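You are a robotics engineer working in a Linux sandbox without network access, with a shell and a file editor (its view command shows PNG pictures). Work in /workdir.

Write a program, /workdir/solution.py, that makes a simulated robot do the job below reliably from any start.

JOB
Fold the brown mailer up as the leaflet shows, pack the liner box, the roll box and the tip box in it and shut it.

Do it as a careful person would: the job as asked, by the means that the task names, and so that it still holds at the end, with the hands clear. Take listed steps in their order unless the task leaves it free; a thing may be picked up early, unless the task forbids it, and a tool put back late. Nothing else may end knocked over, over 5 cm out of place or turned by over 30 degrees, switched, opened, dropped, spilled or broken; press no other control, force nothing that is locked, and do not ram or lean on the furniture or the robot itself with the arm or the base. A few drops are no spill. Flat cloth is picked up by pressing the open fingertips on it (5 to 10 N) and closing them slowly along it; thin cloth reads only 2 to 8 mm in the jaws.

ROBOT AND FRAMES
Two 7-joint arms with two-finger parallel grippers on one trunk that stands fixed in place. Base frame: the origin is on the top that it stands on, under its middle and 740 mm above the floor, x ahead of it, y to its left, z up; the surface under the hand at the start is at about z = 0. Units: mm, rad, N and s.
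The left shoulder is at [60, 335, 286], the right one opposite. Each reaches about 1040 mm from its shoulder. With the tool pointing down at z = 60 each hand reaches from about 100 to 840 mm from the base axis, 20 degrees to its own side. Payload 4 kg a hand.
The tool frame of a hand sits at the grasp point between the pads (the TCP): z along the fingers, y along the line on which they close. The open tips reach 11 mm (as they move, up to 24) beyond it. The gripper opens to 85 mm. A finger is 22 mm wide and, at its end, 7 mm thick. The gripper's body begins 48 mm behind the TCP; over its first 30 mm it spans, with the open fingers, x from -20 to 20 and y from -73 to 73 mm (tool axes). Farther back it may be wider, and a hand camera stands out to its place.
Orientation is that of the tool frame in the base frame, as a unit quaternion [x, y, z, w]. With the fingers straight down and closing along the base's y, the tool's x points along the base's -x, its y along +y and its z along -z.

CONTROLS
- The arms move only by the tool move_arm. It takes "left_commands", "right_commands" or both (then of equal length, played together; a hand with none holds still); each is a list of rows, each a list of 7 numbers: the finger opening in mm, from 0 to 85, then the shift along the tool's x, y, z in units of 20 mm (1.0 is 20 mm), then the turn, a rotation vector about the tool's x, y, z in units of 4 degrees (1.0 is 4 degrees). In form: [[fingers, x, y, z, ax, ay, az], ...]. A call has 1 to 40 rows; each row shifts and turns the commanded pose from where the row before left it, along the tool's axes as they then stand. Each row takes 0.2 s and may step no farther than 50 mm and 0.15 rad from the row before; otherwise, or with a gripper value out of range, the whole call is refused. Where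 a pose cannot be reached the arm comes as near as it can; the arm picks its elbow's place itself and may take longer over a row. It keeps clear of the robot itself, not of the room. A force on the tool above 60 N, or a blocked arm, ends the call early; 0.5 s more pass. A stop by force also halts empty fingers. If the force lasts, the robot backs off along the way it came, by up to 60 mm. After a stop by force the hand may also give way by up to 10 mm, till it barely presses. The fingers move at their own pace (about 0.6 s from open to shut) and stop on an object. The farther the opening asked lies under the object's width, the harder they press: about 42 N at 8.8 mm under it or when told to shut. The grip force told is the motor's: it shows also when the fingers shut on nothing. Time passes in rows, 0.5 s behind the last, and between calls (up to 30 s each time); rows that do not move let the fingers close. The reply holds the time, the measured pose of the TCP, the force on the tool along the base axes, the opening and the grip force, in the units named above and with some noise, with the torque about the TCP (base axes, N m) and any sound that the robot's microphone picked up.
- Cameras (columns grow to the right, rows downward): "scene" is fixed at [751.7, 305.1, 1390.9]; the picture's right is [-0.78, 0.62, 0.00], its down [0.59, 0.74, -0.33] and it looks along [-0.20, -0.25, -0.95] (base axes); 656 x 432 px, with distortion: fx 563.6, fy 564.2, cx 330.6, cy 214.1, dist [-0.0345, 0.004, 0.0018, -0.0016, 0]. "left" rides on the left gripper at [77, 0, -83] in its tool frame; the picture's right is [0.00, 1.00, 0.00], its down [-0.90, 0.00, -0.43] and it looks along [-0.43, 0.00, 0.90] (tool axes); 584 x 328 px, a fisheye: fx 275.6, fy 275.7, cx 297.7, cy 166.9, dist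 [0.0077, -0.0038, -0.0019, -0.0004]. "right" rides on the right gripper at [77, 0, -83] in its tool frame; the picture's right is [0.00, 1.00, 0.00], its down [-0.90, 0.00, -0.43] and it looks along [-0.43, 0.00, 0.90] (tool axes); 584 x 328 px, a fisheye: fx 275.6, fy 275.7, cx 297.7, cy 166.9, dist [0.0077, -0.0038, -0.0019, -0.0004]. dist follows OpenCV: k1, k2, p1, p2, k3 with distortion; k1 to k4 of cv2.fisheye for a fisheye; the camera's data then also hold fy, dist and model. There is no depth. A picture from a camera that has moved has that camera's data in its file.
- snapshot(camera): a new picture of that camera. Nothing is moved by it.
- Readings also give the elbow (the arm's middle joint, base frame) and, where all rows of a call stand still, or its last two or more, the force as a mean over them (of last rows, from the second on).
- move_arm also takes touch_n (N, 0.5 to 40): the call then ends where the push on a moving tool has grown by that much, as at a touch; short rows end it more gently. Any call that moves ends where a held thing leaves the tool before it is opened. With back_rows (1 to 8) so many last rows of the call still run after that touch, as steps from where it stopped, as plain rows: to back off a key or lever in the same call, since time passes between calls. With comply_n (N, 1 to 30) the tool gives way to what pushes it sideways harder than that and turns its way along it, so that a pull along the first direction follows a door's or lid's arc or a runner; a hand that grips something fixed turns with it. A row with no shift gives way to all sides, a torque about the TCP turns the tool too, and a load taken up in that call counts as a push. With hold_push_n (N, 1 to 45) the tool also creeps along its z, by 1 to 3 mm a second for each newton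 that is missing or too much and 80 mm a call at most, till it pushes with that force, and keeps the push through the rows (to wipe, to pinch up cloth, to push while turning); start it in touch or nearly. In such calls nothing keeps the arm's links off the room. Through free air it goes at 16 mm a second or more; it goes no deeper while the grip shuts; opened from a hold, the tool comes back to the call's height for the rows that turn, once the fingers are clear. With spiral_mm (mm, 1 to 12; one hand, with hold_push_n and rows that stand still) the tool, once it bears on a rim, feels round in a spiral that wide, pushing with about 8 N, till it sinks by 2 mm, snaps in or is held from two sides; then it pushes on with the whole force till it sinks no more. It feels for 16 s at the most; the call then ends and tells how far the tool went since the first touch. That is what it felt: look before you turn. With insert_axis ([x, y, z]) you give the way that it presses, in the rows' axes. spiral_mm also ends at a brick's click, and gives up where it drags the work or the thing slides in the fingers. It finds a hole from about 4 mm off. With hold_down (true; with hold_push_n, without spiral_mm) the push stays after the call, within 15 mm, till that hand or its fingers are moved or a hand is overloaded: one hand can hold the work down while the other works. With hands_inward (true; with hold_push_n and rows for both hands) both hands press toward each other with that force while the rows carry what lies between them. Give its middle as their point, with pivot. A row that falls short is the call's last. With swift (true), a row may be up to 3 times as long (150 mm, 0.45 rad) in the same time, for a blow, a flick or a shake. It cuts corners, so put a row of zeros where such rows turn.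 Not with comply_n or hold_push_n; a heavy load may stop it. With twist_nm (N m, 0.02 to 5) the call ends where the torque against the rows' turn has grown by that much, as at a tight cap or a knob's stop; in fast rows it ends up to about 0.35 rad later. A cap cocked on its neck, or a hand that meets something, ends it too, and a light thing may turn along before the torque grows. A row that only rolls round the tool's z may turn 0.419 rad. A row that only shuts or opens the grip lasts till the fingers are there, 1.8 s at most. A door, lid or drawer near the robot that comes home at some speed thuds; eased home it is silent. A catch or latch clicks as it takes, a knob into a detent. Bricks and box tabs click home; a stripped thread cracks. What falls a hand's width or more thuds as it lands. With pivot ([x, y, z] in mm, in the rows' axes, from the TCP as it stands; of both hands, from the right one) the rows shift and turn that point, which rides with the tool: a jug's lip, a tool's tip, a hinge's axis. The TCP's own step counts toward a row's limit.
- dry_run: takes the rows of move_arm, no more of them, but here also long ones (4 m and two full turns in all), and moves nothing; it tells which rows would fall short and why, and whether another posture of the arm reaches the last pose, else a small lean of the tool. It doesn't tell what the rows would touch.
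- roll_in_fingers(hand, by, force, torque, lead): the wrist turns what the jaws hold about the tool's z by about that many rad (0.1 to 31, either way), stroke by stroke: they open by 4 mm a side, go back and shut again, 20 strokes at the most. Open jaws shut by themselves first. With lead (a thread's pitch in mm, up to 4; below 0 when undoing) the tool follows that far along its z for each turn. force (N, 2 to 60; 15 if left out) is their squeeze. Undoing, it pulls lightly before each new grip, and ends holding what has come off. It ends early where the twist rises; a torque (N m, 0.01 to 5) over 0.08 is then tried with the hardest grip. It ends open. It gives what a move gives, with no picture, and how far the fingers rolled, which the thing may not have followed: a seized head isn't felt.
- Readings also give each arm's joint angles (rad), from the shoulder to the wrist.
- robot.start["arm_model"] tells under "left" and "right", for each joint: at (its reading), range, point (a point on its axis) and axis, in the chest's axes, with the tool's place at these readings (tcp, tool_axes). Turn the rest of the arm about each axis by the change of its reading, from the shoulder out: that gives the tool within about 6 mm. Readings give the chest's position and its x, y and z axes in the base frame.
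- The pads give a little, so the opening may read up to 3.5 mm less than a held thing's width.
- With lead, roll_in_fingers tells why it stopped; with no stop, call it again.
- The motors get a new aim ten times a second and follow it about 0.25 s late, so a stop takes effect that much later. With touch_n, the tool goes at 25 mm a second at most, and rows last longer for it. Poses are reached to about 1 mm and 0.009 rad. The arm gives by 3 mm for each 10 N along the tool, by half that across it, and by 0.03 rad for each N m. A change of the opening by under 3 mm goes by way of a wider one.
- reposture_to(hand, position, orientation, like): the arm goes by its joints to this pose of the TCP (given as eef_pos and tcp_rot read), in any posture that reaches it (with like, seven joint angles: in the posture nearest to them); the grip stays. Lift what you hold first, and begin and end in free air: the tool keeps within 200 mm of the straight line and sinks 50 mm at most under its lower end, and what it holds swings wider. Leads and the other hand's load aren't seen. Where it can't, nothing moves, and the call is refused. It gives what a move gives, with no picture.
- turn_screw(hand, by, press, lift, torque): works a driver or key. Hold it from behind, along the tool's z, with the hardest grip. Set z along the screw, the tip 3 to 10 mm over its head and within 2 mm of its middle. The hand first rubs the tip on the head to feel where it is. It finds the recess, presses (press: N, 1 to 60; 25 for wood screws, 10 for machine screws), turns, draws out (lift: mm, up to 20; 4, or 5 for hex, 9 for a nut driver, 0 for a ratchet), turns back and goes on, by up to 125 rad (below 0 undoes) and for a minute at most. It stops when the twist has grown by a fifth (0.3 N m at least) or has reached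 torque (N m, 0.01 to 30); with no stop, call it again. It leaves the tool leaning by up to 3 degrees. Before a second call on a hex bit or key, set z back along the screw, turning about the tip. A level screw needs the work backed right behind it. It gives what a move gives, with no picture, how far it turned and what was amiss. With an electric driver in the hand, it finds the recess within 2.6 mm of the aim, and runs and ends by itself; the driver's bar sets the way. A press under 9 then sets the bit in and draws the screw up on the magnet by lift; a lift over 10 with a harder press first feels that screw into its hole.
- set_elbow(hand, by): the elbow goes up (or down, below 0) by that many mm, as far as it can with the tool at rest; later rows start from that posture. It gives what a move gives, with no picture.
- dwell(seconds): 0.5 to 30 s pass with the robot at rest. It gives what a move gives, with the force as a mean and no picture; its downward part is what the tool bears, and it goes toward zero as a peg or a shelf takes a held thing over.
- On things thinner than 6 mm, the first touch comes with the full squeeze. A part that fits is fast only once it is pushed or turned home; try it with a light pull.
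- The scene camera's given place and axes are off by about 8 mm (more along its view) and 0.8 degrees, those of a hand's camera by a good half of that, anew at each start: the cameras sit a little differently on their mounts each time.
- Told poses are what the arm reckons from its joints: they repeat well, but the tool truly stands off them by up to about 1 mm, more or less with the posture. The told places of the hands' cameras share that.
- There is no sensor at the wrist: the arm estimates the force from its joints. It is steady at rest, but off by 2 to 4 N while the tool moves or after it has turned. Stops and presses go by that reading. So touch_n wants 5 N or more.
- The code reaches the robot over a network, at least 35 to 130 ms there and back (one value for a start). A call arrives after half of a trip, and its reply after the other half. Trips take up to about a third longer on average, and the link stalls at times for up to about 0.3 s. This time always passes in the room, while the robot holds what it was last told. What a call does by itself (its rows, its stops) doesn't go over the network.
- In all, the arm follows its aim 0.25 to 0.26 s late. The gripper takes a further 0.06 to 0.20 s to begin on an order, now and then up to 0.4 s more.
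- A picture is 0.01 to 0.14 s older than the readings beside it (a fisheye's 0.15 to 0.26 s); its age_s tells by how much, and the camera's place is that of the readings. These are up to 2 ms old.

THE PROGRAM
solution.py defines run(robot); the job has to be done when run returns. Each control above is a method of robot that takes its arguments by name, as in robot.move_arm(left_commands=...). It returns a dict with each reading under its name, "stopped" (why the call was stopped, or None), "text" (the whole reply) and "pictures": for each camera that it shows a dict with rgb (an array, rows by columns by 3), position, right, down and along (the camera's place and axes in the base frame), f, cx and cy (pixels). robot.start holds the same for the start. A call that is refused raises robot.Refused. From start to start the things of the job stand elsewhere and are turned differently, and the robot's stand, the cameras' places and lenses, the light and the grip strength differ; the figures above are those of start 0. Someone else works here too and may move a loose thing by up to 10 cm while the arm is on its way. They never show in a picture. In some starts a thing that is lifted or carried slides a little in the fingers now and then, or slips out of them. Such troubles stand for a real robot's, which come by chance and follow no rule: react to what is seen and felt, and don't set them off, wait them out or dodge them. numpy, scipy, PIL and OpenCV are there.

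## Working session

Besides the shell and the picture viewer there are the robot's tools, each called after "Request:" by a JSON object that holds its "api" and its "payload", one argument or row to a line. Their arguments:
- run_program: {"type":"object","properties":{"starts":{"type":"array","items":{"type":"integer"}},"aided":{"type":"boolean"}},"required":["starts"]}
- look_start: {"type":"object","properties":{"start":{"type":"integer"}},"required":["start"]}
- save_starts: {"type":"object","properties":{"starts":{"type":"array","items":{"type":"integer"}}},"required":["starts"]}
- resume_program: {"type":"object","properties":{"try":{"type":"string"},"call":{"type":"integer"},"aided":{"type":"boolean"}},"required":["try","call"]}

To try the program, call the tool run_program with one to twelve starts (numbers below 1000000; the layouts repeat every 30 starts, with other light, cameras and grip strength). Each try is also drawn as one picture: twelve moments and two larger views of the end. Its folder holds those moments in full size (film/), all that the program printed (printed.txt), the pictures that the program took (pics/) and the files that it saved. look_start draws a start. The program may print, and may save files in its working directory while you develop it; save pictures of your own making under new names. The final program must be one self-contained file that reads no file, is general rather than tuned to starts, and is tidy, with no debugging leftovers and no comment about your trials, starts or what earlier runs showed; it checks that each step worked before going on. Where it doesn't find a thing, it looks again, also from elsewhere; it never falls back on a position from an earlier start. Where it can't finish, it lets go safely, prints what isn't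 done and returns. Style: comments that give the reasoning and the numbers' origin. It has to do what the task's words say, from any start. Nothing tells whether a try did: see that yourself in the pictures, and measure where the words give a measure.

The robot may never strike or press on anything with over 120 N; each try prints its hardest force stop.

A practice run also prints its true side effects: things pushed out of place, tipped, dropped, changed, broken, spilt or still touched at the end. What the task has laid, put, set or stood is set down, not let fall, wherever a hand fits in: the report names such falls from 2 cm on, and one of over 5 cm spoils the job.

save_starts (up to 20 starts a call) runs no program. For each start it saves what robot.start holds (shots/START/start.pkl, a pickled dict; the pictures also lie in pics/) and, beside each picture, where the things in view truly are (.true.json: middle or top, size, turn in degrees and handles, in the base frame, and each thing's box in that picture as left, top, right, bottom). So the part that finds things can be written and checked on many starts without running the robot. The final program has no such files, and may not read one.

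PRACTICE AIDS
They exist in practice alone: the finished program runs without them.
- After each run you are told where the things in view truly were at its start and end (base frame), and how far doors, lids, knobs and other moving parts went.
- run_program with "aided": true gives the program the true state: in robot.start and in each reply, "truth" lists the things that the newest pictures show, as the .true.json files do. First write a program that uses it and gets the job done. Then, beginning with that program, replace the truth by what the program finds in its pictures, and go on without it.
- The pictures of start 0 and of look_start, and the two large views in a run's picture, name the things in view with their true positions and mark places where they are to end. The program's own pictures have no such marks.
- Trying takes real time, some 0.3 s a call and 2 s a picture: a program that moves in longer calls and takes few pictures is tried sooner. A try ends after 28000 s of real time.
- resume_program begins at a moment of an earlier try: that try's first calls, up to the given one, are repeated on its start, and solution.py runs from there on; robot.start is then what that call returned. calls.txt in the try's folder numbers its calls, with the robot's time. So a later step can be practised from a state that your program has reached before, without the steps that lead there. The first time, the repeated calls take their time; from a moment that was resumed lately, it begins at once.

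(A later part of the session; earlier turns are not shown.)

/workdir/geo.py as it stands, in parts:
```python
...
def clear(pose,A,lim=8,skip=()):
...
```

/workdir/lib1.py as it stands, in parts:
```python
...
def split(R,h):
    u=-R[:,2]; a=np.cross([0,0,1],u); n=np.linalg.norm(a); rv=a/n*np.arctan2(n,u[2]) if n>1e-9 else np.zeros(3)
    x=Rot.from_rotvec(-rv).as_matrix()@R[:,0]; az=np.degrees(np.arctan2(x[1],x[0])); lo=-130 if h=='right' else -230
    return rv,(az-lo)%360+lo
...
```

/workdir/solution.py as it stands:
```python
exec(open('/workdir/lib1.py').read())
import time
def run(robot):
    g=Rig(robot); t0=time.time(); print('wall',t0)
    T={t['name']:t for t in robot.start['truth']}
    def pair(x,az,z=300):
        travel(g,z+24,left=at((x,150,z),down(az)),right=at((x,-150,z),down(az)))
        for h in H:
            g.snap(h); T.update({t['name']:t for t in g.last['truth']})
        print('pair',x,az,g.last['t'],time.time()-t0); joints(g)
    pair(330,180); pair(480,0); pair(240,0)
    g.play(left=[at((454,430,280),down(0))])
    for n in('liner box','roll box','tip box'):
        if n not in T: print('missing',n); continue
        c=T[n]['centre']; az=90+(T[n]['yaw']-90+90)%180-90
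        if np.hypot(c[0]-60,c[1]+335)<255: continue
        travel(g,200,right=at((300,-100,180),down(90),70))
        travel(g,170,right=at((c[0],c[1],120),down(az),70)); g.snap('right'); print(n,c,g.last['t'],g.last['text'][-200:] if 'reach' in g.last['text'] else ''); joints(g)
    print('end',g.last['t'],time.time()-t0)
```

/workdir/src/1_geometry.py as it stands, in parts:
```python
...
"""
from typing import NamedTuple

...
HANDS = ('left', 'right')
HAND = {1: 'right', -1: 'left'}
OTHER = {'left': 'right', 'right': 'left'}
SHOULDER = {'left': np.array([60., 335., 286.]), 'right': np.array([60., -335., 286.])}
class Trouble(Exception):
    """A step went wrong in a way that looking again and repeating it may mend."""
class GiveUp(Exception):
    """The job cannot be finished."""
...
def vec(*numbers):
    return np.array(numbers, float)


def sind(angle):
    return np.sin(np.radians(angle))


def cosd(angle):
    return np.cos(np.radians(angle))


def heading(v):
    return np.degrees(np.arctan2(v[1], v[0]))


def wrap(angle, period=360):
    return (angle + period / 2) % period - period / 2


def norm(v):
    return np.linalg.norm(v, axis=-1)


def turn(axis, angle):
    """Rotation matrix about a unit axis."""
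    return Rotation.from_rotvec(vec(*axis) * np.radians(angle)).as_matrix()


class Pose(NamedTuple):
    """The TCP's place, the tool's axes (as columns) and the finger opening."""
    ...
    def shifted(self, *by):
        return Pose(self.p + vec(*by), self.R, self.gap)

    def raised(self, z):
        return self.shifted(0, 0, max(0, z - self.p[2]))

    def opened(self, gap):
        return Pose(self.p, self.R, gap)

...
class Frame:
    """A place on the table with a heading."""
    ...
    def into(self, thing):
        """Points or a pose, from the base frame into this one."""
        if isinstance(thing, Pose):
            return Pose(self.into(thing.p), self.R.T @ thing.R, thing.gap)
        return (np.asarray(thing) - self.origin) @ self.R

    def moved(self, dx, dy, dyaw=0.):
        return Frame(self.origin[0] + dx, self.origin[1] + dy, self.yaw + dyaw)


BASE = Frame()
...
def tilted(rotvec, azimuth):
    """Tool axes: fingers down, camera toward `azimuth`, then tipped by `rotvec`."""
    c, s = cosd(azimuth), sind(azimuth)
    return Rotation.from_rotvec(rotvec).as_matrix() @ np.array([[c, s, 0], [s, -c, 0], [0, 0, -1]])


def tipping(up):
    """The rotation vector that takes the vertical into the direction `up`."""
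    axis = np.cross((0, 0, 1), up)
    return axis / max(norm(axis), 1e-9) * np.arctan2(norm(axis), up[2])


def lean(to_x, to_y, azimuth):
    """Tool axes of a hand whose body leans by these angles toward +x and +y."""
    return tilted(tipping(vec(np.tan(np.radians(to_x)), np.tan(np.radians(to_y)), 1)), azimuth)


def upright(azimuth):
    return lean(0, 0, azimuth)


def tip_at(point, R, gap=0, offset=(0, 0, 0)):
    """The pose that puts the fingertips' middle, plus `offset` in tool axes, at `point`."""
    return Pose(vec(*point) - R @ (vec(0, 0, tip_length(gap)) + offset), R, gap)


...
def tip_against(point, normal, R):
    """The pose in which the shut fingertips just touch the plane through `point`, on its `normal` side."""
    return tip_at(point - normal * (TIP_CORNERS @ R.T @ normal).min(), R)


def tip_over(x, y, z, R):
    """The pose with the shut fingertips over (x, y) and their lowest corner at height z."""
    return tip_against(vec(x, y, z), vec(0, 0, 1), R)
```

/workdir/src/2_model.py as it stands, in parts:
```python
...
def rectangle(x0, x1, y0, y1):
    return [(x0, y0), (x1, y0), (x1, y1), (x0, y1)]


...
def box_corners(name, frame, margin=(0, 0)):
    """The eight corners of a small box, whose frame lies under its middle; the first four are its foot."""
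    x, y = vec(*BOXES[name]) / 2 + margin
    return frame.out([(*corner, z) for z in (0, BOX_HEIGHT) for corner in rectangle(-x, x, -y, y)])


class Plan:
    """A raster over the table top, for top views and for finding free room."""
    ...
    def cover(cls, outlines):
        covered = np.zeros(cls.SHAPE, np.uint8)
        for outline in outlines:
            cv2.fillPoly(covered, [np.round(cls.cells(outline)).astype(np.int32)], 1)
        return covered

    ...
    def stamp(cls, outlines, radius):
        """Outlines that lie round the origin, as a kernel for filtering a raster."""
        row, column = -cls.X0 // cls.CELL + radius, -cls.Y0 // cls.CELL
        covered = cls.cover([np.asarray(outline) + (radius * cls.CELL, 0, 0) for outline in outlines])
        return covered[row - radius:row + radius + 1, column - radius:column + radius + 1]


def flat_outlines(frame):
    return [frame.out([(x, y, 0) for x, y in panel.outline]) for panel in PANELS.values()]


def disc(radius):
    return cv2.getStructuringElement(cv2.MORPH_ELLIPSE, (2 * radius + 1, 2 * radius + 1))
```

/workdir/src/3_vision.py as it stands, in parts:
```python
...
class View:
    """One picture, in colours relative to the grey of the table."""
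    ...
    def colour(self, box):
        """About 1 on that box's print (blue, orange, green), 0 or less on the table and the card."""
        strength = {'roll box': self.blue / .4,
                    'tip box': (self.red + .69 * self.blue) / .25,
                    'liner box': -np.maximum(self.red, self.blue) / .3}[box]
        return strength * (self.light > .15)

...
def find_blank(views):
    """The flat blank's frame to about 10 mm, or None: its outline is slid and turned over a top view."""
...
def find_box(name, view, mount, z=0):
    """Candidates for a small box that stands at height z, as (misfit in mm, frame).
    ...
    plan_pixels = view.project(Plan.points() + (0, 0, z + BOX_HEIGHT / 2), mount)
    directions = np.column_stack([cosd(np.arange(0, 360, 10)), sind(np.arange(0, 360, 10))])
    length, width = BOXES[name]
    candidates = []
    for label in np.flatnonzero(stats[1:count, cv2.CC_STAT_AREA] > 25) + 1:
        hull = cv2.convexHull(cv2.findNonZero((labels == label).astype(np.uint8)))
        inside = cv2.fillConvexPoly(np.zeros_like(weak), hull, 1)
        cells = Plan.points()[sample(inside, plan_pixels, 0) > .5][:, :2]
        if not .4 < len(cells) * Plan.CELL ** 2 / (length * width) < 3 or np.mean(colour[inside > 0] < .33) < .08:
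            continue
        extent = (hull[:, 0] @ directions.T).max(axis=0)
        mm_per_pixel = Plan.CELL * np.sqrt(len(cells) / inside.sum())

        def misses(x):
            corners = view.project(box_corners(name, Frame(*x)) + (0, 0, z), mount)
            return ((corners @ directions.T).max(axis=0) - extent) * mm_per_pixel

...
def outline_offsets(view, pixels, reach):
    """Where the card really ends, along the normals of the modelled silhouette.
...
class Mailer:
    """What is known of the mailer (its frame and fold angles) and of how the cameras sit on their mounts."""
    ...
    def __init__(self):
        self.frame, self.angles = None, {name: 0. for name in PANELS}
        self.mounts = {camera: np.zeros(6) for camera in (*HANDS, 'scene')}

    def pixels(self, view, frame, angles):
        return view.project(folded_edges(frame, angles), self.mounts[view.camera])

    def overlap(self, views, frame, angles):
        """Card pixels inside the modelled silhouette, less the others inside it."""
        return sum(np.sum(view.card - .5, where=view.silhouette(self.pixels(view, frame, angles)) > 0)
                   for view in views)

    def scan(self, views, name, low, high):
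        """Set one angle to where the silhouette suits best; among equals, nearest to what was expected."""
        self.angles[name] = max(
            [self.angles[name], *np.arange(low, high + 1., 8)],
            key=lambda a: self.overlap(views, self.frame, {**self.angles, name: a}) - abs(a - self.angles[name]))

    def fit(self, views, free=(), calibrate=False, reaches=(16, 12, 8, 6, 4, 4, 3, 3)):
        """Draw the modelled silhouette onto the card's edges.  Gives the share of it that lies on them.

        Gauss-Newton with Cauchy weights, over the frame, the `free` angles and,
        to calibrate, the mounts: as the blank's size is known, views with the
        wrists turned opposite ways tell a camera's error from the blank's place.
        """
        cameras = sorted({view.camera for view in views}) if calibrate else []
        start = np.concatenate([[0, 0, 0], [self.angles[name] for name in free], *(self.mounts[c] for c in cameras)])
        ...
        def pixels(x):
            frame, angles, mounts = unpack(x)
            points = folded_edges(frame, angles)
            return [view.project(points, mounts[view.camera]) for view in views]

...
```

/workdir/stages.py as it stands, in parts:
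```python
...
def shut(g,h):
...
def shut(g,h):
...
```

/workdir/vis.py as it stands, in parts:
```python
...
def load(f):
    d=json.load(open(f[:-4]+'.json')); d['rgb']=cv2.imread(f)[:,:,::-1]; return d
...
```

```bash
cd /workdir; ls runs/033*; for r in 027 030 032 033 034; do echo "== $r"; tail -n +3 runs/$r*/solution.py 2>/dev/null | cut -c1-400; done; for r in 030 032 033; do echo "== $r"; cat runs/$r*/log.txt | sed -E 's/ +/ /g; s/\[ /[/g; s/ \]/]/g; s/\([lr] F[^)]*\)//; s/err \[[^]]*\]//' | cut -c1-150 | grep -v '^| *$' | head -48; done
```

```text
calls.txt
film
film.png
log.txt
pics
printed.txt
solution.py
states.pkl
== 027
    g=Rig(robot); g.n=6; frame_from_truth(g)
    front(g); back(g)
    a=shift(g.cmd('right'),170,50,30)
    g.play(right=[shift(g.cmd('right'),0,40,0),a]+between(g,'right',a,(V(200,-40,130),lean(10,0,-90),0)),quiet=True)
    hold(g,1); ears(g,1); look(g); release(g,'left')
    g.play(left=[(V(-150,-40,130),down(-90),0)],quiet=True); refit(g)
    hold(g,-1); ears(g,-1); look(g); refit(g); nudge(g,-1); refit(g); side1(g,-1); side2(g,-1)
== 030
    g=Rig(robot); restore(g,'027',37); refit(g)
    a=shift(g.cmd('right'),170,50,30)
    g.play(right=[shift(g.cmd('right'),0,40,0),a]+between(g,'right',a,(V(200,-40,130),lean(0,0,0),0)),quiet=True)
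    hold(g,1); ears(g,1,(5,10)); look(g); release(g,'left')
    g.play(left=[(V(-150,-40,130),down(-90),0)],quiet=True); refit(g)
    hold(g,-1); ears(g,-1,(15,20)); look(g); refit(g); nudge(g,-1); refit(g); side1(g,-1); side2(g,-1)
== 032
    g=Rig(robot); restore(g,'030',78); refit(g)
    g.play(right=[shift(g.cmd('right'),0,0,15)],quiet=True); g.sync('right')
    g.play(left=[shift(g.cmd('left'),-100,40,20)],right=[low((37,-3,20),lean(1,-17,-90))],quiet=True)
    g.play(right=[low((37,-3,6),lean(1,-17,-90))],quiet=True); press(g,'right',40)
    nudge(g,-1); refit(g); side1(g,-1); side2(g,-1); side3(g,-1)
== 033
    g=Rig(robot); restore(g,'032',112); g.play(left=[wallpose(-1,20,14,20)]*2); refit(g); press(g,'left',35)
    release(g,'right'); side1(g,1); side2(g,1); side3(g,1); refit(g)
    full(g,right=[wallpose(1,20,22,20,30)]*3); full(g,right=[wallpose(1,-10,110,10,30)])
    g.play(right=[(g.cmd('right')[0],g.cmd('right')[1],0)]*3,quiet=True); openlid(g,'right')
    g.play(right=[(V(200,-30,200),down(-90),0)],quiet=True)
    full(g,left=[wallpose(-1,20,22,20,30)]*3); full(g,left=[wallpose(-1,-10,130,10,30)]); refit(g)
    w=pick(g,'left','roll box',-20); place(g,'left',w,-33,4,3,8,-90)
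    g.play(left=[(V(-200,-30,200),down(-90),60)],quiet=True)
    w=pick(g,'right','tip box',200); place(g,'right',w,33,4,3,-8,-90)
    g.play(right=[(V(200,-30,200),down(-90),60)],quiet=True)
    w=pick(g,'left','liner box',60); place(g,'left',w,0,0,19,0,180); look(g)
== 034
    g=Rig(robot); restore(g,'033',146); g.sync('left'); g.sync('right')
    g.play(left=[(V(-200,-30,200),down(-90),0),(V(-430,100,250),down(-90),0)],quiet=True)
    w=pick(g,'right','roll box',170); place(g,'right',w,-33,2,3,8,-90)
    w=pick(g,'right','tip box',200); place(g,'right',w,33,2,3,-8,-90)
    w=pick(g,'right','liner box',100,8); place(g,'right',w,0,-8,19,0,0,8)
    g.play(right=[(V(200,-50,160),down(-90),0)],left=[(V(-230,-50,160),down(-90),0)],quiet=True); look(g); refit(g)
    rimhold(g,1); wing(g,-1); release(g,'right'); refit(g)
    rimhold(g,-1); wing(g,1); refit(g); tuck(g,'right'); refit(g); shut(g,'right'); release(g,'left'); look(g)
== 030
frame [339. -3. 0.] -90.0
#40 L tip [-37. 0.1 2.]  F [-9 -7 40] | BW 81 LBE -16 
#42  R tip [138.1 35.3 30.9]  F [-1 2 -1] | BW 83 RBE 47 
#43  R tip [64. 27.2 32.7]  F [0 -1 0] | BW 78 RBE 143 
#45  R tip [160.9 19.8 104.]  F [0 0 -2] | BW 75 RBE 83 
#48  R tip [138.6 -36.7 26.]  F [-1 -5 -4] | M [1 2 2] y0 t0 FW 94 RFE 38 
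#49  R tip [64.4 -27.4 31.3]  F [-2 -1 -4] | M [1 2 2] y0 t0 FW 83 RFE 150 
#51  R tip [161.6 -20.6 101.3]  F [-3 -2 -5] | M [1 2 2] y0 t0 FW 82 RFE 89 
| M [1 2 2] y0 t0 
#54 L tip [-37.3 0.7 103.2]  F [-3 -1 1]  | M [1 2 2] y0 t0 
frame [341. -4. 0.] -90.0
#57 R tip [37.4 0.4 2.]  F [5 -7 40] | 
#60 L tip [-138.9 34.3 28.5]  F [-2 0 0]  | BW 81 LBE 48 
#61 L tip [-64.9 26.4 30.7]  F [0 -2 1]  | BW 78 LBE 142 
#63 L tip [-162.2 19.3 101.7]  F [0 0 1]  | BW 76 LBE 84 
#66 L tip [-139.8 -36.7 25.]  F [-2 -4 2]  | FW 92 LFE 41 
#67 L tip [-66. -29.1 29.2]  F [-3 -2 2]  | FW 83 LFE 150 
#69 L tip [-162.9 -21.9 99.8]  F [-1 -1 1]  | M [-2 1 2] y0 t0 LFE 90 
| M [-2 1 2] y0 t0 
frame [342. -2. 0.] -90.0
#72 L tip [-69.8 103.3 212.5]  F [-2 1 2]  | BW 92 lid -14 
| BW 83 lid -29 
#77 L tip [-73.7 -71.4 48.4]  F [0 -2 1]  | FW 90 
#78 L tip [-74.2 -91.7 108.3]  F [-2 -1 1]  | 
frame [343. -2. 0.] -90.0
 TEXT stopped in row 4 (left hand): the force on the tool changed by as much as was asked; the commanded pose now lies on the row's line, as far along
#81 L tip [-262.4 -0.6 -0.3]  F [1 0 1]  | 
 TEXT stopped in row 6 (left hand): the force on the tool changed by as much as was asked; the commanded pose now lies on the row's line, as far along
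#83 L tip [-250.8 -0.6 0.5]  F [-3 -1 -1]  | 
edge 243.6 -0.3000000000000007
#85 L tip [-205. -0.6 64.6]  F [-5 -2 9]  | LIW 65 LWT 5 
#86 L tip [-260.9 0.1 8.]  F [-1 -1 -2]  | LIW 29 LWT -0 
#87 L tip [-191.6 0.1 45.8]  F [-2 -1 -1]  | LIW 56 LOW 11 LWT 10 
#88 L tip [-168.6 -0.4 73.9]  F [-1 -3 -2]  | LIW 51 LOW 32 
#89 L tip [-113.2 -0.4 103.]  F [0 -1 -2]  | LBE 85 LIW 44 LOW 69 LWT 6 
#92 L tip [-87.8 -0.5 85.8]  F [1 -1 -1] gap 70.4 0.0  | BW 81 LBE 90 LIW 49 LOW 90 
#94 L tip [-76.3 -0.8 57.4]  F [1 -3 0] gap 58.9 0.4  | LIW 92 LWT 13 
#96 L tip [-83.5 -0.4 38.]  F [1 -1 0] gap 32.9 0.9  | LIW 134 LWT 10 
#98 L tip [-90.6 -0.5 34.2]  F [3 -1 1] gap 18.9 7.3  | LFE 92 LIW 127 LWT 38 
#99 L tip [-94.8 -0.4 32.5]  F [1 0 -1] gap 9.9 14.6  | LFE 90 LIW 123 LWT 55 
#101 L tip [-93.8 -0.4 33.3]  F [2 1 -1] gap 30.1 0.3  | LIW 119 LWT 44 
#102 L tip [-94.6 -1.3 110.7]  F [1 -1 -3] gap 29.4 0.0  | LBE 84 LIW 71 LOW 50 LWT 25 
== 032
frame [343. -2. 0.] -90.0
#82  R tip [36.6 -3. 5.2]  F [4 -7 40] | 
#84 L tip [-68.9 2.3 207.]  F [-3 0 1]  | BW 92 lid 23 TF 2 
| BW 90 lid 4 
#90 L tip [-73.3 -91.4 109.5]  F [-1 -2 2]  | 
frame [342. -2. 0.] -90.0
#93 L tip [-262.1 -6.3 -0.3]  F [0 1 -1]  | 
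#95 L tip [-250.7 -6. -0.1]  F [-2 1 2]  | 
edge 243.6 -0.3000000000000007
#97 L tip [-205.5 -6.3 64.6]  F [-5 0 9]  | LIW 63 LWT 7 
#98 L tip [-261.7 -6.4 7.9]  F [1 0 2]  | LIW 28 LWT -0 
#99 L tip [-192.3 -6.5 45.]  F [-2 -2 1]  | LIW 56 LOW 11 LWT 10 
#100 L tip [-169.1 -6.2 74.7]  F [-3 -1 0]  | LIW 49 LOW 33 
#101 L tip [-113.2 -6.6 102.2]  F [-1 -1 2]  | BW 87 LBE 87 LIW 43 LOW 69 LWT 7 
#104 L tip [-89.5 -6.3 86.2]  F [-1 -2 2] gap 70.4 0.1  | LBE 90 LIW 47 LOW 90 
#105 L tip [-84.7 -5.5 37.7]  F [1 -1 3] gap 30.4 0.6  | LIW 137 LWT 9 
#106 L tip [-92. -5.7 33.6]  F [5 0 4] gap 14.9 14.2  | LIW 128 LWT 42 
 TEXT stopped in row 4 (left hand): the held thing left the tool; the commanded pose is now the measured one
#108 L tip [-93.9 12.4 23.3]  F [2 3 0] gap 12.1 4.7  | M [0 2 2] y0 t0 LIW 123 LWT 53 
#109 L tip [-95.5 16.1 12.9]  F [-1 -4 10] gap 9.3 7.5  | M [0 2 2] y0 t0 LIW 120 LWT 60 
#110 L tip [-95.4 16.4 11.9]  F [0 -4 19] gap 9.6 7.4  | M [0 2 2] y0 t0 
 TEXT heard: click, click
#111 L tip [-95.5 16.7 9.7]  F [2 -7 31] gap 9.6 7.5  | M [0 2 2] y0 t0 LIW 99 LWT 81 
#112 dwell 3 l F [3 -7 31] r F [2 -6 41] | M [0 2 2] y0 t0 
| M [0 2 2] y0 t0 
#114 L tip [-94.6 18.9 21.]  F [-2 -1 1] gap 30.1 0.0  | M [-1 2 2] y0 t0 
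#115 L tip [-94.8 -7.2 111.2]  F [1 0 1] gap 30.1 0.1  | M [-1 2 2] y0 t0 
| M [-1 2 2] y0 t0 
== 033
#113 L tip [-95.7 16.8 10.7]  F [2 -3 -9] gap 9.3 8.0  | M [-1 2 2] y0 t0 LIW 98 LWT 83 
frame [344. -1. 0.] -90.0
#114 L tip [-94.6 15.3 9.1]  F [-2 -7 36] gap 9.6 7.9  | LIW 93 LWT 87 
#116  R tip [38.3 -3.7 105.]  F [-3 -2 -3] | LIW 91 LWT 90 
#118  R tip [263.9 -6.7 -0.4]  F [0 0 0] | LIW 89 LWT 91 
#120  R tip [251.6 -6.6 0.3]  F [1 -1 1] | M [1 1 2] y0 t1 
edge 244.5 -0.3999999999999986
#122  R tip [204.6 -7.1 63.1]  F [4 -2 4] | M [0 1 2] y-1 t0 LIW 87 LWT 93 RIW 58 RWT 13 
#123  R tip [261.4 -5.4 8.]  F [-2 -2 1] | M [0 1 2] y-1 t0 RIW 26 RWT 0 
#124  R tip [192.4 -5.9 45.7]  F [1 -3 0] | M [0 1 3] y-1 t1 RIW 51 ROW 11 RWT 11 
#125  R tip [169.1 -6.1 74.2]  F [1 -2 2] | M [0 1 3] y-1 t1 RIW 47 ROW 32 
#126  R tip [113.4 -6.8 102.7]  F [-1 -3 1] | M [0 1 3] y-1 t1 RBE 87 RIW 39 ROW 71 RWT 7 
| M [0 1 3] y-1 t1 
#129  R tip [89.2 -6.8 86.6]  F [1 -3 1] gap 70.1 0.2 | M [0 1 2] y-1 t1 RBE 90 RIW 46 ROW 90 RWT 10 
#130  R tip [85.3 -6.1 37.6]  F [-3 -1 1] gap 29.4 1.3 | M [0 1 2] y-1 t0 RIW 137 
#131  R tip [93.2 -5.9 34.3]  F [-4 0 5] gap 13.9 9.5 | M [0 1 2] y-1 t0 RIW 127 RWT 44 
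| M [0 1 2] y-1 t0 
#133  R tip [95.1 16. 19.9]  F [1 -8 8] gap 9.6 6.6 | M [0 6 2] y1 t0 LIW 86 LWT 95 RIW 120 RWT 59 
 TEXT heard: click, click
#134  R tip [95. 18.5 9.1]  F [1 -5 33] gap 9.9 7.4 | M [0 6 2] y1 t0 RIW 94 RWT 86 
| M [0 6 2] y1 t0 
frame [350. -1. 0.] -89.0
#136  R tip [94.8 19.5 11.9]  F [1 -5 6] gap 30.1 0.0 | M [0 1 2] y1 t0 
#137  R tip [94.4 -9.1 98.9]  F [-1 -1 1] gap 30.1 0.0 RESYNC | M [1 0 3] y0 t1 
#140  R tip [0.3 122.6 143.9]  F [-1 -3 1] | M [2 -1 2] y-1 t1 BW 85 lid -40 
| M [2 -1 2] y-1 t1 
#142  R tip [-0.2 18.9 175.8]  F [0 -1 0] | M [2 -2 3] y-1 t1 lid -8 
| M [2 -2 3] y-1 t1 
#145 L tip [-94.6 19.9 10.7]  F [-1 -2 6] gap 30.1 0.1 | M [1 4 2] y0 t0 
#146 L tip [-93.3 -10.1 116.7]  F [0 1 1] gap 30.1 0.0 RESYNC | M [1 4 2] y0 t0 
frame [354. -2. 0.] -89.0
 TEXT left hand out of reach, approached as far as the arm can: row 10 (row 10: joint 4 at its end (1 is at the shoulder); short by 7.0 mm and 0.0 rad
 q [0.77, 0.13, -0.9, 2.53, 0.19, 0.55, 1.24] [0.01, 0.15, -0.49, 2.11, 0.08, 0.92, 2.6] [100.1 301.9 703.9] [119. -335.9 702.]
 TEXT left hand out of reach, approached as far as the arm can: row 1 (row 1: joint 4 at its end (1 is at the shoulder); short by 8.0 mm and 0.0 rad)
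 TEXT left hand out of reach, approached as far as the arm can: row 1 (row 1: joint 4 at its end (1 is at the shoulder); short by 31.0 mm and 0.0 rad)
#149 L tip [-154.4 -299.1 103.6]  F [-1 1 0] gap 58.0 0.2 RESYNC | 
#150 L tip [-152.3 -299.4 119.4]  F [0 -1 0] gap 38.1 0.1 | 
#153 L tip [-32. 3.8 6.7]  F [1 -2 2] gap 38.1 0.1 | 
#154 L tip [-31.7 3.8 8.5]  F [1 -1 0] gap 49.9 0.0 | 
#155 L tip [-16.9 3.8 116.9]  F [1 -1 0] gap 49.9 0.0 | 
 q [-0.61, 0.48, -1.45, 2.1, 0.55, 1.05, 2.01] [-0.06, 0.92, -0.21, 1.3, 0.2, 0.94, 2.43] [209. 448. 662.] [391.9 -356.3 543.1]
#159 R tip [304.1 282.6 5.]  F [-1 -1 1] gap 45.9 22.6 | 
#160 R tip [304. 281.7 119.4]  F [0 -1 0] gap 45.9 22.2 | 
#163 R tip [33.3 4.5 8.1]  F [0 1 -1] gap 45.9 22.2 | M [-189 -201 33] y-32 t33 TF -20 
#164 R tip [33.1 4.5 9.3]  F [0 1 -1] gap 52.4 0.1 | M [-189 -201 33] y-32 t33 
#165 R tip [17.4 4.7 118.]  F [0 1 -1] gap 52.4 0.0 | M [-187 -199 36] y-32 t36 
 TEXT left hand out of reach, approached as far as the arm can: row 22 (row 22: joint 4 at its end (1 is at the shoulder); short by 31.0 mm and 0.0 ra
 q [-1.2, -0.27, -1.19, 2.53, -0.38, 0.75, 0.6] [0.02, 0.14, -0.47, 2.11, 0.09, 0.91, 2.61] [8. 223. 689.] [116.9 -335.1 703.]
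```

```bash
cd /workdir; python - <<'E'
s=open('src/3_vision.py').read()
s=s.replace(" or np.mean(colour[inside > 0] < .33) < .08:",":")
s=s.replace('''    def fit(self, views''','''    def search(self, views):
        """Find the mailer anew in its present shape, in case it was moved: up to 120 mm and 36 degrees."""
        for shift, steps, twist in ((30, 4, 18), (10, 2, 6)):
            shifts = np.arange(-steps, steps + 1) * shift
            self.frame = max((self.frame.moved(dx, dy, k * twist) for dx in shifts for dy in shifts for k in range(-2, 3)),
                             key=lambda frame: self.overlap(views, frame, self.angles))

    def fit(self, views''')
open('src/3_vision.py','w').write(s)
s=open('src/1_geometry.py').read()
s=s.replace("from typing import NamedTuple","import itertools\nimport re\nfrom typing import NamedTuple")
open('src/1_geometry.py','w').write(s)
E
cat > src/4_arms.py <<'E'

# -------------------------------------------------------------------- moving

# The last joint stops where the camera points back at the arm's own elbow, so
# each hand turns only within the full circle that begins at this azimuth.
AZIMUTH_FROM = {'right': -130, 'left': -230}
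# By the arm model, the wrist lies 310 behind the TCP and keeps 243 to 735 from the shoulder.
WRIST = 310
REACH = (260, 718)


def attitude(R, hand):
    """Base-frame tool axes as (tipping, azimuth), the azimuth within that wrist's own circle."""
    tip = tipping(-R[:, 2])
    azimuth = heading(Rotation.from_rotvec(-tip).apply(R[:, 0]))
    return tip, (azimuth - AZIMUTH_FROM[hand]) % 360 + AZIMUTH_FROM[hand]


def wrist_turn(pose, hand):
    """About how far the last joint is from the middle of its range at this base-frame pose."""
    return abs(attitude(pose.R, hand)[1] - heading(pose.p - SHOULDER[hand]))


def reaching(hand, point, azimuth, gap=0):
    """The base-frame pose with the tips at `point`, leaning no more than the arm needs, and that lean."""
    outward = vec(*point) - SHOULDER[hand]
    across = turn((0, 0, 1), heading(outward))[:, 1]
    for angle in sorted(range(-30, 31), key=abs):
        pose = tip_at(point, turn(across, angle) @ upright(azimuth), gap)
        if REACH[0] < norm(pose.p - WRIST * pose.R[:, 2] - SHOULDER[hand]) < REACH[1]:
            break
    return pose, abs(angle)


def rows_between(a, b, count):
    """`count` equal move_arm rows that lead from one pose to the other."""
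    rotvec = Rotation.from_matrix(a.R.T @ b.R).as_rotvec() / count
    rows, R = [], a.R
    for i in range(1, count + 1):
        gap = np.clip(a.gap + (b.gap - a.gap) * i / count, 0, 85)
        rows.append([float(n) for n in (gap, *(R.T @ (b.p - a.p) / count / 20), *(np.degrees(rotvec) / 4))])
        R = R @ Rotation.from_rotvec(rotvec).as_matrix()
    return rows


class Arms:
    """Moves the hands through poses given in the working frame, `self.frame`."""

    def __init__(self, robot):
        self.robot, self.reply, self.frame = robot, robot.start, BASE
        self.aim = {hand: self.measured(hand, self.gap(hand)) for hand in HANDS}
        self.held = {}
        self.pressing = set()
        self.clicks = 0

    def gap(self, hand):
        return float(np.clip(self.reply[hand + '_finger_gap'], 0, 85))

    def measured(self, hand, gap):
        R = Rotation.from_quat(self.reply[hand + '_tcp_rot']).as_matrix()
        return Pose(vec(*self.reply[hand + '_eef_pos']), R, gap)

    def rebase(self, hand):
        """Rows are relative: take up the measured pose wherever the robot has changed its own aim."""
        self.aim[hand] = self.measured(hand, self.aim[hand].gap)

    def pose(self, hand):
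        return self.frame.into(self.aim[hand])

    def tip(self, hand):
        return self.frame.into(self.measured(hand, self.gap(hand))).tip

    def call(self, control, **arguments):
        try:
            self.reply = getattr(self.robot, control)(**arguments)
        except self.robot.Refused as refusal:
            raise Trouble(f'{control} was refused: {refusal}')
        self.clicks += self.reply['text'].count('click')
        return self.reply

    def view(self, camera):
        return View(camera, self.call('snapshot', camera=camera)['pictures'][camera])

    def wait(self, seconds):
        self.call('dwell', seconds=seconds)

    def move(self, paths, step=40, **options):
        """Play {hand: poses} together, at most `step` mm a row.  Tells whether a touch ended it."""
        length = max(map(len, paths.values()))
        goals = [{hand: self.frame.out(path[min(i, len(path) - 1)]) for hand, path in paths.items()}
                 for i in range(length)]
        for _ in range(6):
            rows, owner, aim = {hand: [] for hand in paths}, [], self.aim
            for i, goal in enumerate(goals):
                count = max(1, *(int(np.ceil(max(norm(goal[hand].p - aim[hand].p) / step,
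                                                 Rotation.from_matrix(aim[hand].R.T @ goal[hand].R).magnitude() / .135)))
                                 for hand in paths))
                for hand in paths:
                    rows[hand] += rows_between(aim[hand], goal[hand], count)
                owner, aim = owner + [i] * count, goal
            self.aim.update(aim)
            row = self.play(rows, options)
            if row is None or 'touch_n' in options and 'as much as was asked' in self.reply['text']:
                return row is not None
            if 'held thing' not in self.reply['text']:
                raise Trouble(self.reply['stopped'])
            # The grip's watch also fires when card merely slides off the fingers: go on from there.
            goals = goals[owner[row]:]
        raise Trouble('the move was stopped again and again')

    def play(self, rows, options):
        """Send rows, 40 to a call.  Gives the index of the row at which the robot stopped, if it did."""
        total = len(next(iter(rows.values())))
        for first in range(0, total, 40):
            reply = self.call('move_arm', **{hand + '_commands': part[first:first + 40] for hand, part in rows.items()},
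                              **options)
            short = [float(mm) for mm in re.findall(r'short by ([\d.]+) mm', reply['text'])]
            lost = [hand for hand, width in self.held.items() if self.gap(hand) < width - 4.5]
            if reply['stopped'] or max(short, default=0) > 3 or lost:
                for hand in HANDS:
                    self.rebase(hand)
                if lost:
                    self.held.clear()
                    raise Trouble('the box slipped out of the fingers')
                if not reply['stopped']:
                    raise Trouble('a pose was out of reach')
                row = re.search(r'stopped in row (\d+)', reply['text'])
                return min(first + int(row.group(1)) - 1, total - 1) if row else first
        return None

    def go(self, hand, *poses, step=40, **options):
        return self.move({hand: poses}, step, **options)

    def can_reach(self, paths):
        """Whether the robot says that it can follow {hand: poses}, which also keeps it clear of itself."""
        rows = {}
        for hand, path in paths.items():
            poses = [self.aim[hand], *map(self.frame.out, path)]
            poses += poses[-1:] * (max(map(len, paths.values())) - len(path))
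            rows[hand + '_commands'] = [rows_between(a, b, 1)[0] for a, b in zip(poses, poses[1:])]
        try:
            return 'every row is in reach' in self.robot.dry_run(**rows)['text']
        except self.robot.Refused:
            return False

    def between(self, hand, a, b):
        """Poses from a on to b, the wrist turning the way round that its last joint allows."""
        (tip_a, from_a), (tip_b, to_b) = (attitude(self.frame.R @ pose.R, hand) for pose in (a, b))
        return [Pose(a.p + (b.p - a.p) * u, self.frame.R.T @ tilted(tip_a + (tip_b - tip_a) * u, from_a + (to_b - from_a) * u),
                     a.gap + (b.gap - a.gap) * u)
                for u in np.linspace(0, 1, 2 + int(abs(to_b - from_a) // 45))[1:]]

    def over(self, hand, pose, height):
        """The way to a pose: up till the TCP is at `height`, across, and down."""
        start = self.pose(hand).raised(height)
        return [start, *self.between(hand, start, pose.raised(height)), pose]

    def travel(self, poses, height):
        self.move({hand: self.over(hand, pose, height) for hand, pose in poses.items()})

    def unwind(self):
        """Lift both hands and turn their cameras forward; a wrist may start at either end of its range."""
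        paths = {}
        for side, hand in HAND.items():
            pose = self.pose(hand).raised(330)
            forearm = heading(pose.p - WRIST * pose.R[:, 2] - self.reply[hand + '_elbow'])
            rough = forearm + side * np.degrees(self.reply[hand + '_joint angles'][6])
            azimuth = rough + wrap(attitude(pose.R, hand)[1] - rough)
            paths[hand] = [pose] + [Pose(pose.p, upright(a), 0) for a in np.linspace(azimuth, 0, 5)[1:]]
        self.move(paths)

    def feel(self, hand, *by, newtons=6):
        """Move slowly by that much or until the tool touches something.  Tells whether it did."""
        return self.go(hand, self.pose(hand).shifted(*by), step=3, touch_n=newtons)

    def press(self, hand, newtons, direction=(0, 0, -1)):
        """Push, and keep pushing while the other hand works."""
        pose = self.pose(hand)
        self.pressing.add(hand)
        self.go(hand, *[pose] * 8, hold_push_n=newtons, hold_down=True,
                insert_axis=[float(n) for n in pose.R.T @ direction])
        self.rebase(hand)
        if -vec(*self.reply[hand + '_contact_force']) @ self.frame.R @ direction < newtons / 2:
            raise Trouble('found nothing to press on')

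    def let_go(self, hand, gap=None):
        """End a push, by opening or else by lifting.  The robot's aim lay deeper than the tool stood."""
        pose = self.pose(hand)
        if gap:
            self.go(hand, *[pose.opened(gap)] * 3)
        else:
            self.go(hand, pose.shifted(0, 0, 18))
        self.pressing.discard(hand)
        self.rebase(hand)

E
cat > src/5_look.py <<'E'

# ------------------------------------------------------- looking and sliding

# Here both arms reach every fold, and the base stays on the shallowest table.
WORKPLACE = Frame(335, 0, -90)
# Middle of the smallest circle round the blank: turned about it, the blank sweeps the least room.
PIVOT = vec(0, 52, 0)
# Pairs of opposite inside corners of the outline, each with the way out of it.
# Two shut fingertips that stand in such a pair cage the blank.
CAGES = (((124, 134.5, 1, 0), (-124, 134.5, -1, 0)),
         ((161.5, -68.5, .7, -.7), (-161.5, 68.5, -.7, .7)),
         ((161.5, 68.5, .7, .7), (-161.5, -68.5, -.7, -.7)))
# Where fingertips stand on the table beside the blank to lift its walls.
FINGER_ROOM = (rectangle(240, 280, -30, 20), rectangle(-280, -240, -30, 20), rectangle(-50, -10, -160, -125))
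# Middle of the two hands (x, y) and their cameras' azimuth.  The first three
# cover the table and show each camera the blank from opposite sides.
LOOKOUTS = ((240, 0, 0), (480, 0, 0), (330, 0, 180), (450, -200, 150), (330, 150, 30), (300, -250, 30))


class Bench:
    """Knows where the mailer and the boxes are, and looks for them."""

    def __init__(self, robot):
        self.arms, self.mailer = Arms(robot), Mailer()
        self.boxes, self.packed = {}, []
        self.footholds = []

    def look_from(self, x, y, azimuth, hands=HANDS):
        """Pictures from 400 above the table; the tips clear the upright lid (251) and the leaflet (265)."""
        arms = self.arms
        arms.frame = BASE
        poses = {hand: tip_at((x, y - side * 140, 290), upright(side * azimuth))
                 for side, hand in HAND.items() if hand in hands}
        # The still row lets the arms settle, as a picture is up to 0.26 s old.
        arms.move({hand: arms.over(hand, pose, 314) + [pose] for hand, pose in poses.items()})
        return [arms.view(hand) for hand in hands]

    def survey(self, names, blank=False):
        """Find these boxes, and the flat blank if asked, looking from more and more places."""
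        views = []
        for number, lookout in enumerate(LOOKOUTS):
            views += self.look_from(*lookout)
            if number < 2:
                continue
            if blank:
                self.mailer.frame = find_blank(views)
                if self.mailer.frame is None or self.mailer.fit(views, calibrate=True) < .7:
                    continue
            found = {name: self.agreed_box(name, views) for name in names}
            if None not in found.values():
                self.boxes.update(found)
                return
            if number == 2:
                views.append(self.arms.view('scene'))
        raise GiveUp('could not find all of: ' + ', '.join(['the mailer'] * blank + list(names)))

    def agreed_box(self, name, views):
        """The box's frame, if two views agree on it: the leaflet's drawings and things on the floor shift between views."""
        seen = [(misfit, frame, i) for i, view in enumerate(views)
                for misfit, frame in find_box(name, view, self.mailer.mounts[view.camera])]
        for misfit, frame, i in sorted(seen, key=lambda candidate: candidate[0]):
            if misfit < 6 and any(j != i and other_misfit < 12 and norm(other.origin - frame.origin) < 20
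                                  for other_misfit, other, j in seen):
                return frame
        return None

    def watch(self, folds=None, hands=HANDS):
        """Locate the mailer and measure its folds.

        `folds` gives, for those just worked on, the angle that is expected and
        the range to try.  Leaves the working frame on the mailer.
        """
        mailer, folds = self.mailer, folds or {}
        mailer.angles.update({name: angles[0] for name, angles in folds.items()})
        before = mailer.frame, dict(mailer.angles)
        free = [name for name in PANELS if name in folds or mailer.angles[name] and name not in mailer.fixed]
        views = []
        for lookout in ((325, 0, 180), (440, 0, 0)):
            views += self.look_from(*lookout, hands)
            for anew in (False, True):
                mailer.frame, mailer.angles = before[0], dict(before[1])
                if anew:
                    mailer.search(views)
                    if not any(mailer.angles.values()):
                        mailer.frame = find_blank(views) or mailer.frame
                for name in [*folds] * 2:
                    mailer.scan(views, name, *folds[name][1:])
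                if mailer.fit(views, free) > .6:
                    self.arms.frame = mailer.frame
                    return views
        raise GiveUp('the mailer is not where it was, or not in the shape that it should have')


def slide_path(frame, direction):
    """Frames that take the blank to the workplace: straight to the turning place, then round in that direction."""
    angle = wrap(WORKPLACE.yaw - frame.yaw)
    if abs(angle) > 60:
        angle = direction * (direction * angle % 360)
    start, end = frame.out(PIVOT), WORKPLACE.out(PIVOT)
    steps = [(point, frame.yaw) for point in np.linspace(start, end, 2 + int(norm(end - start) / 16))]
    steps += [(end, yaw) for yaw in frame.yaw + np.linspace(0, angle, 2 + int(abs(angle) / 5))[1:]]
    return [Frame(*(point - turn((0, 0, 1), yaw) @ PIVOT)[:2], yaw) for point, yaw in steps]


def swept_room(path):
    outlines = [outline for frame in path for outline in flat_outlines(frame)]
    outlines += [WORKPLACE.out([(x, y, 0) for x, y in room]) for room in FINGER_ROOM]
    return cv2.dilate(Plan.cover(outlines), disc(3))


def cage_pose(hand, frame, corner, flip, out=0, z=-1.8):
    """A fingertip in that corner of the blank, or `out` mm out of it, and the hand's lean.

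    It is aimed 1.8 below the table top, since it climbs onto the card unless it
    bears on the table a little.  The camera points inward unless flipped.
    """
    x, y, out_x, out_y = corner
    point = frame.out((x + out * out_x, y + out * out_y, z))
    pose, angle = reaching(hand, point, frame.yaw + 180 * ((x > 0) != flip))
    return tip_over(*point, pose.R), angle


def cage_strokes(path):
    """Ways to cage the blank as (frames of the path that it serves for, {hand: (corner, flip)}), best first."""
    strokes = []
    for rank, corners in enumerate(CAGES):
        for pair, flips in itertools.product((corners, corners[::-1]), itertools.product((False, True), repeat=2)):
            grips, count, worst = dict(zip(HANDS, zip(pair, flips))), 0, 0
            for frame in path:
                poses, leans = zip(*(cage_pose(hand, frame, *grips[hand]) for hand in HANDS))
                crossed = poses[0].p[1] < poses[1].p[1] - 25
                if crossed or max(leans) > 9 or any(wrist_turn(pose, hand) > 160 or norm(pose.p[:2]) < 140
                                                    for hand, pose in zip(HANDS, poses)):
                    break
                count, worst = count + 1, max(worst, *leans)
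            if count > 1:
                merit = count + 20 * (count == len(path)) - worst - 6 * (rank > 0) - 2 * sum(flips)
                strokes.append((merit, path[:count], grips))
    return [stroke[1:] for stroke in sorted(strokes, key=lambda stroke: -stroke[0])]


def slide_blank(bench, path):
    """One stroke along the path, as far as one cage serves."""
    arms = bench.arms
    arms.frame = BASE
    for frames, grips in cage_strokes(path):
        def poses(frame, *places):
            return {hand: [cage_pose(hand, frame, *grips[hand], out, z)[0] for out, z in places] for hand in HANDS}

        start = {hand: path[0] for hand, path in poses(frames[0], (18, 10)).items()}
        stroke = {hand: [cage_pose(hand, frame, *grips[hand])[0] for frame in frames] for hand in HANDS}
        if arms.can_reach({hand: arms.over(hand, start[hand], 200) + stroke[hand][::4] for hand in HANDS}):
            break
    else:
        raise GiveUp('the blank lies where the hands cannot cage it')
    arms.travel(start, 200)
    arms.move(poses(frames[0], (18, .3), (0, .3), (0, -1.8)), step=8)
    arms.move(stroke)
    bench.mailer.frame = frames[-1]
    arms.move(poses(frames[-1], (2, .3), (10, .3), (10, 40)), step=15)

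E
python - <<'E'
s=open('/workdir/src/3_vision.py').read()
s=s.replace("""        self.mounts = {camera""","""        self.fixed = set()
        self.mounts = {camera""")
open('/workdir/src/3_vision.py','w').write(s)
E
cat > src/6_boxes.py <<'E'

# ---------------------------------------------------------- handling the boxes

# Tip heights: boxes are carried just clear of each other, so that one that
# slips out falls flat and not far; only over the mailer's rim (74) higher.
CARRY, OVER_RIM, HOVER = 40, 102, 115
# Where each box goes in the mailer: x, y, the height it stands at, the camera's
# azimuth and the hand's lean away from the nearer side wall.  The floor
# (180 x 115) has no room for all three plus the fingers, so the liner box lies across the others.
PLACES = {'roll box': (-33, 2, 3, -90, 8), 'tip box': (33, 2, 3, -90, -8), 'liner box': (0, -8, 19, 0, 0)}


def way_out(bench, point):
    """Places from `point` to free room before or beside the mailer, clear of its lid and wings and the robot's mast."""
    frame = bench.mailer.frame if bench.mailer.fixed else WORKPLACE
    x, y, _ = frame.into(point)
    if abs(x) < 200 and y < -90:
        stops = [(x / 2, -150)]
    elif abs(x) < 200 and y < 60:
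        stops = [(x, -50)]
    else:
        stops = [(np.sign(x) * 250, min(y, 250))] * bool(y > -50) + [(np.sign(x) * 245, -50)]
    return [frame.out((*stop, 0)) for stop in ((x, y), *stops)]


def way_to(bench, hand, point, azimuth, gap):
    """Base-frame poses that take a hand, empty or with a box, to above `point`; it turns in free room."""
    arms = bench.arms
    now = arms.aim[hand]

    def height(place):
        if hand not in arms.held:
            return HOVER
        x, y, _ = bench.mailer.frame.into(place)
        near = np.interp(max(abs(x) - 165, -y - 125), (0, 25), (1, 0)) * bool(bench.mailer.fixed)
        return CARRY + near * (OVER_RIM - CARRY)

    def leg(stops, azimuth):
        places = [place for a, b in zip(stops, stops[1:]) for place in np.linspace(a, b, 2 + int(norm(b - a) / 36))[1:]]
        return [reaching(hand, (*place[:2], height(place)), azimuth, gap)[0] for place in [stops[0], *places]]

    out, back = way_out(bench, now.tip), way_out(bench, point)[::-1]
    first, second = leg(out, attitude(now.R, hand)[1]), leg([out[-1], *back], azimuth)
    first = [pose.raised(now.p[2]) for pose in first]
    return first + arms.between(hand, first[-1], second[0]) + second[1:]


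def choose_grip(bench, name):
    """The hand and camera azimuth that take a box across its width with least lean and most room for the camera."""
    frame = bench.boxes[name]
    obstacles = [BASE.origin, *SHOULDER.values()]
    choices = []
    for hand, azimuth in itertools.product(HANDS, (frame.yaw, frame.yaw + 180)):
        pose, angle = reaching(hand, frame.origin, azimuth)
        camera = frame.origin + 80 * pose.R[:, 0]
        room = min(norm((camera - obstacle)[:2]) for obstacle in obstacles)
        inward = -pose.R[1, 0] * np.sign(frame.origin[1]) * (frame.origin[0] > 300)
        cost = (2 * angle + 3 * (hand == 'left') + max(0, 150 - room) / 8 + 3 * inward
                + max(0, wrist_turn(pose, hand) - 135))
        choices.append((cost, hand, azimuth))
    return [choice[1:] for choice in sorted(choices)]


def step_aside(bench, hand):
    """Take the idle arm out to its own side, where its upper arm stands upright and leaves the table free."""
    arms = bench.arms
    pose = tip_at((145, np.sign(SHOULDER[hand][1]) * 650, 330), upright(0))
    if norm(arms.aim[hand].p - pose.p) > 20:
        start = arms.aim[hand].raised(314)
        corner = tip_at((400, SHOULDER[hand][1] * 1.2, 330), upright(0))
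        arms.go(hand, start, *arms.between(hand, start, corner), pose)


def hover_over(bench, name):
    """Bring an open hand above the box and look at it from there.  Gives the hand and its azimuth."""
    arms, opening = bench.arms, BOXES[name][1] + 26
    arms.frame = BASE
    for _ in range(4):
        expected = bench.boxes[name]
        for hand, azimuth in choose_grip(bench, name):
            step_aside(bench, OTHER[hand])
            way = way_to(bench, hand, expected.origin, azimuth, opening)
            if norm((arms.tip(hand) - expected.origin)[:2]) < 130 and arms.tip(hand)[2] < 150:
                way = arms.between(hand, arms.pose(hand), way[-1])
            down = reaching(hand, (*expected.origin[:2], 8), azimuth, opening)[0]
            if arms.can_reach({hand: way[::-3][::-1] + [down]}):
                break
        else:
            raise GiveUp(f'neither hand can reach the {name}')
        arms.go(hand, *way, way[-1])
        seen = [candidate for candidate in find_box(name, arms.view(hand), bench.mailer.mounts[hand])
                if norm(candidate[1].origin - expected.origin) < 160]
        if not seen:
            bench.survey([name])
            continue
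        misfit, bench.boxes[name] = min(seen, key=lambda candidate: candidate[0])
        found = bench.boxes[name]
        if misfit < 2.5 and norm(found.origin - expected.origin) < 25 and abs(wrap(found.yaw - expected.yaw, 180)) < 15:
            return hand, azimuth + wrap(found.yaw - azimuth, 180)
    raise Trouble(f'got no clear view of the {name}')


def grip_height(name):
    """How high above a box's foot the tips take it; higher on the liner box, as they end over the other two."""
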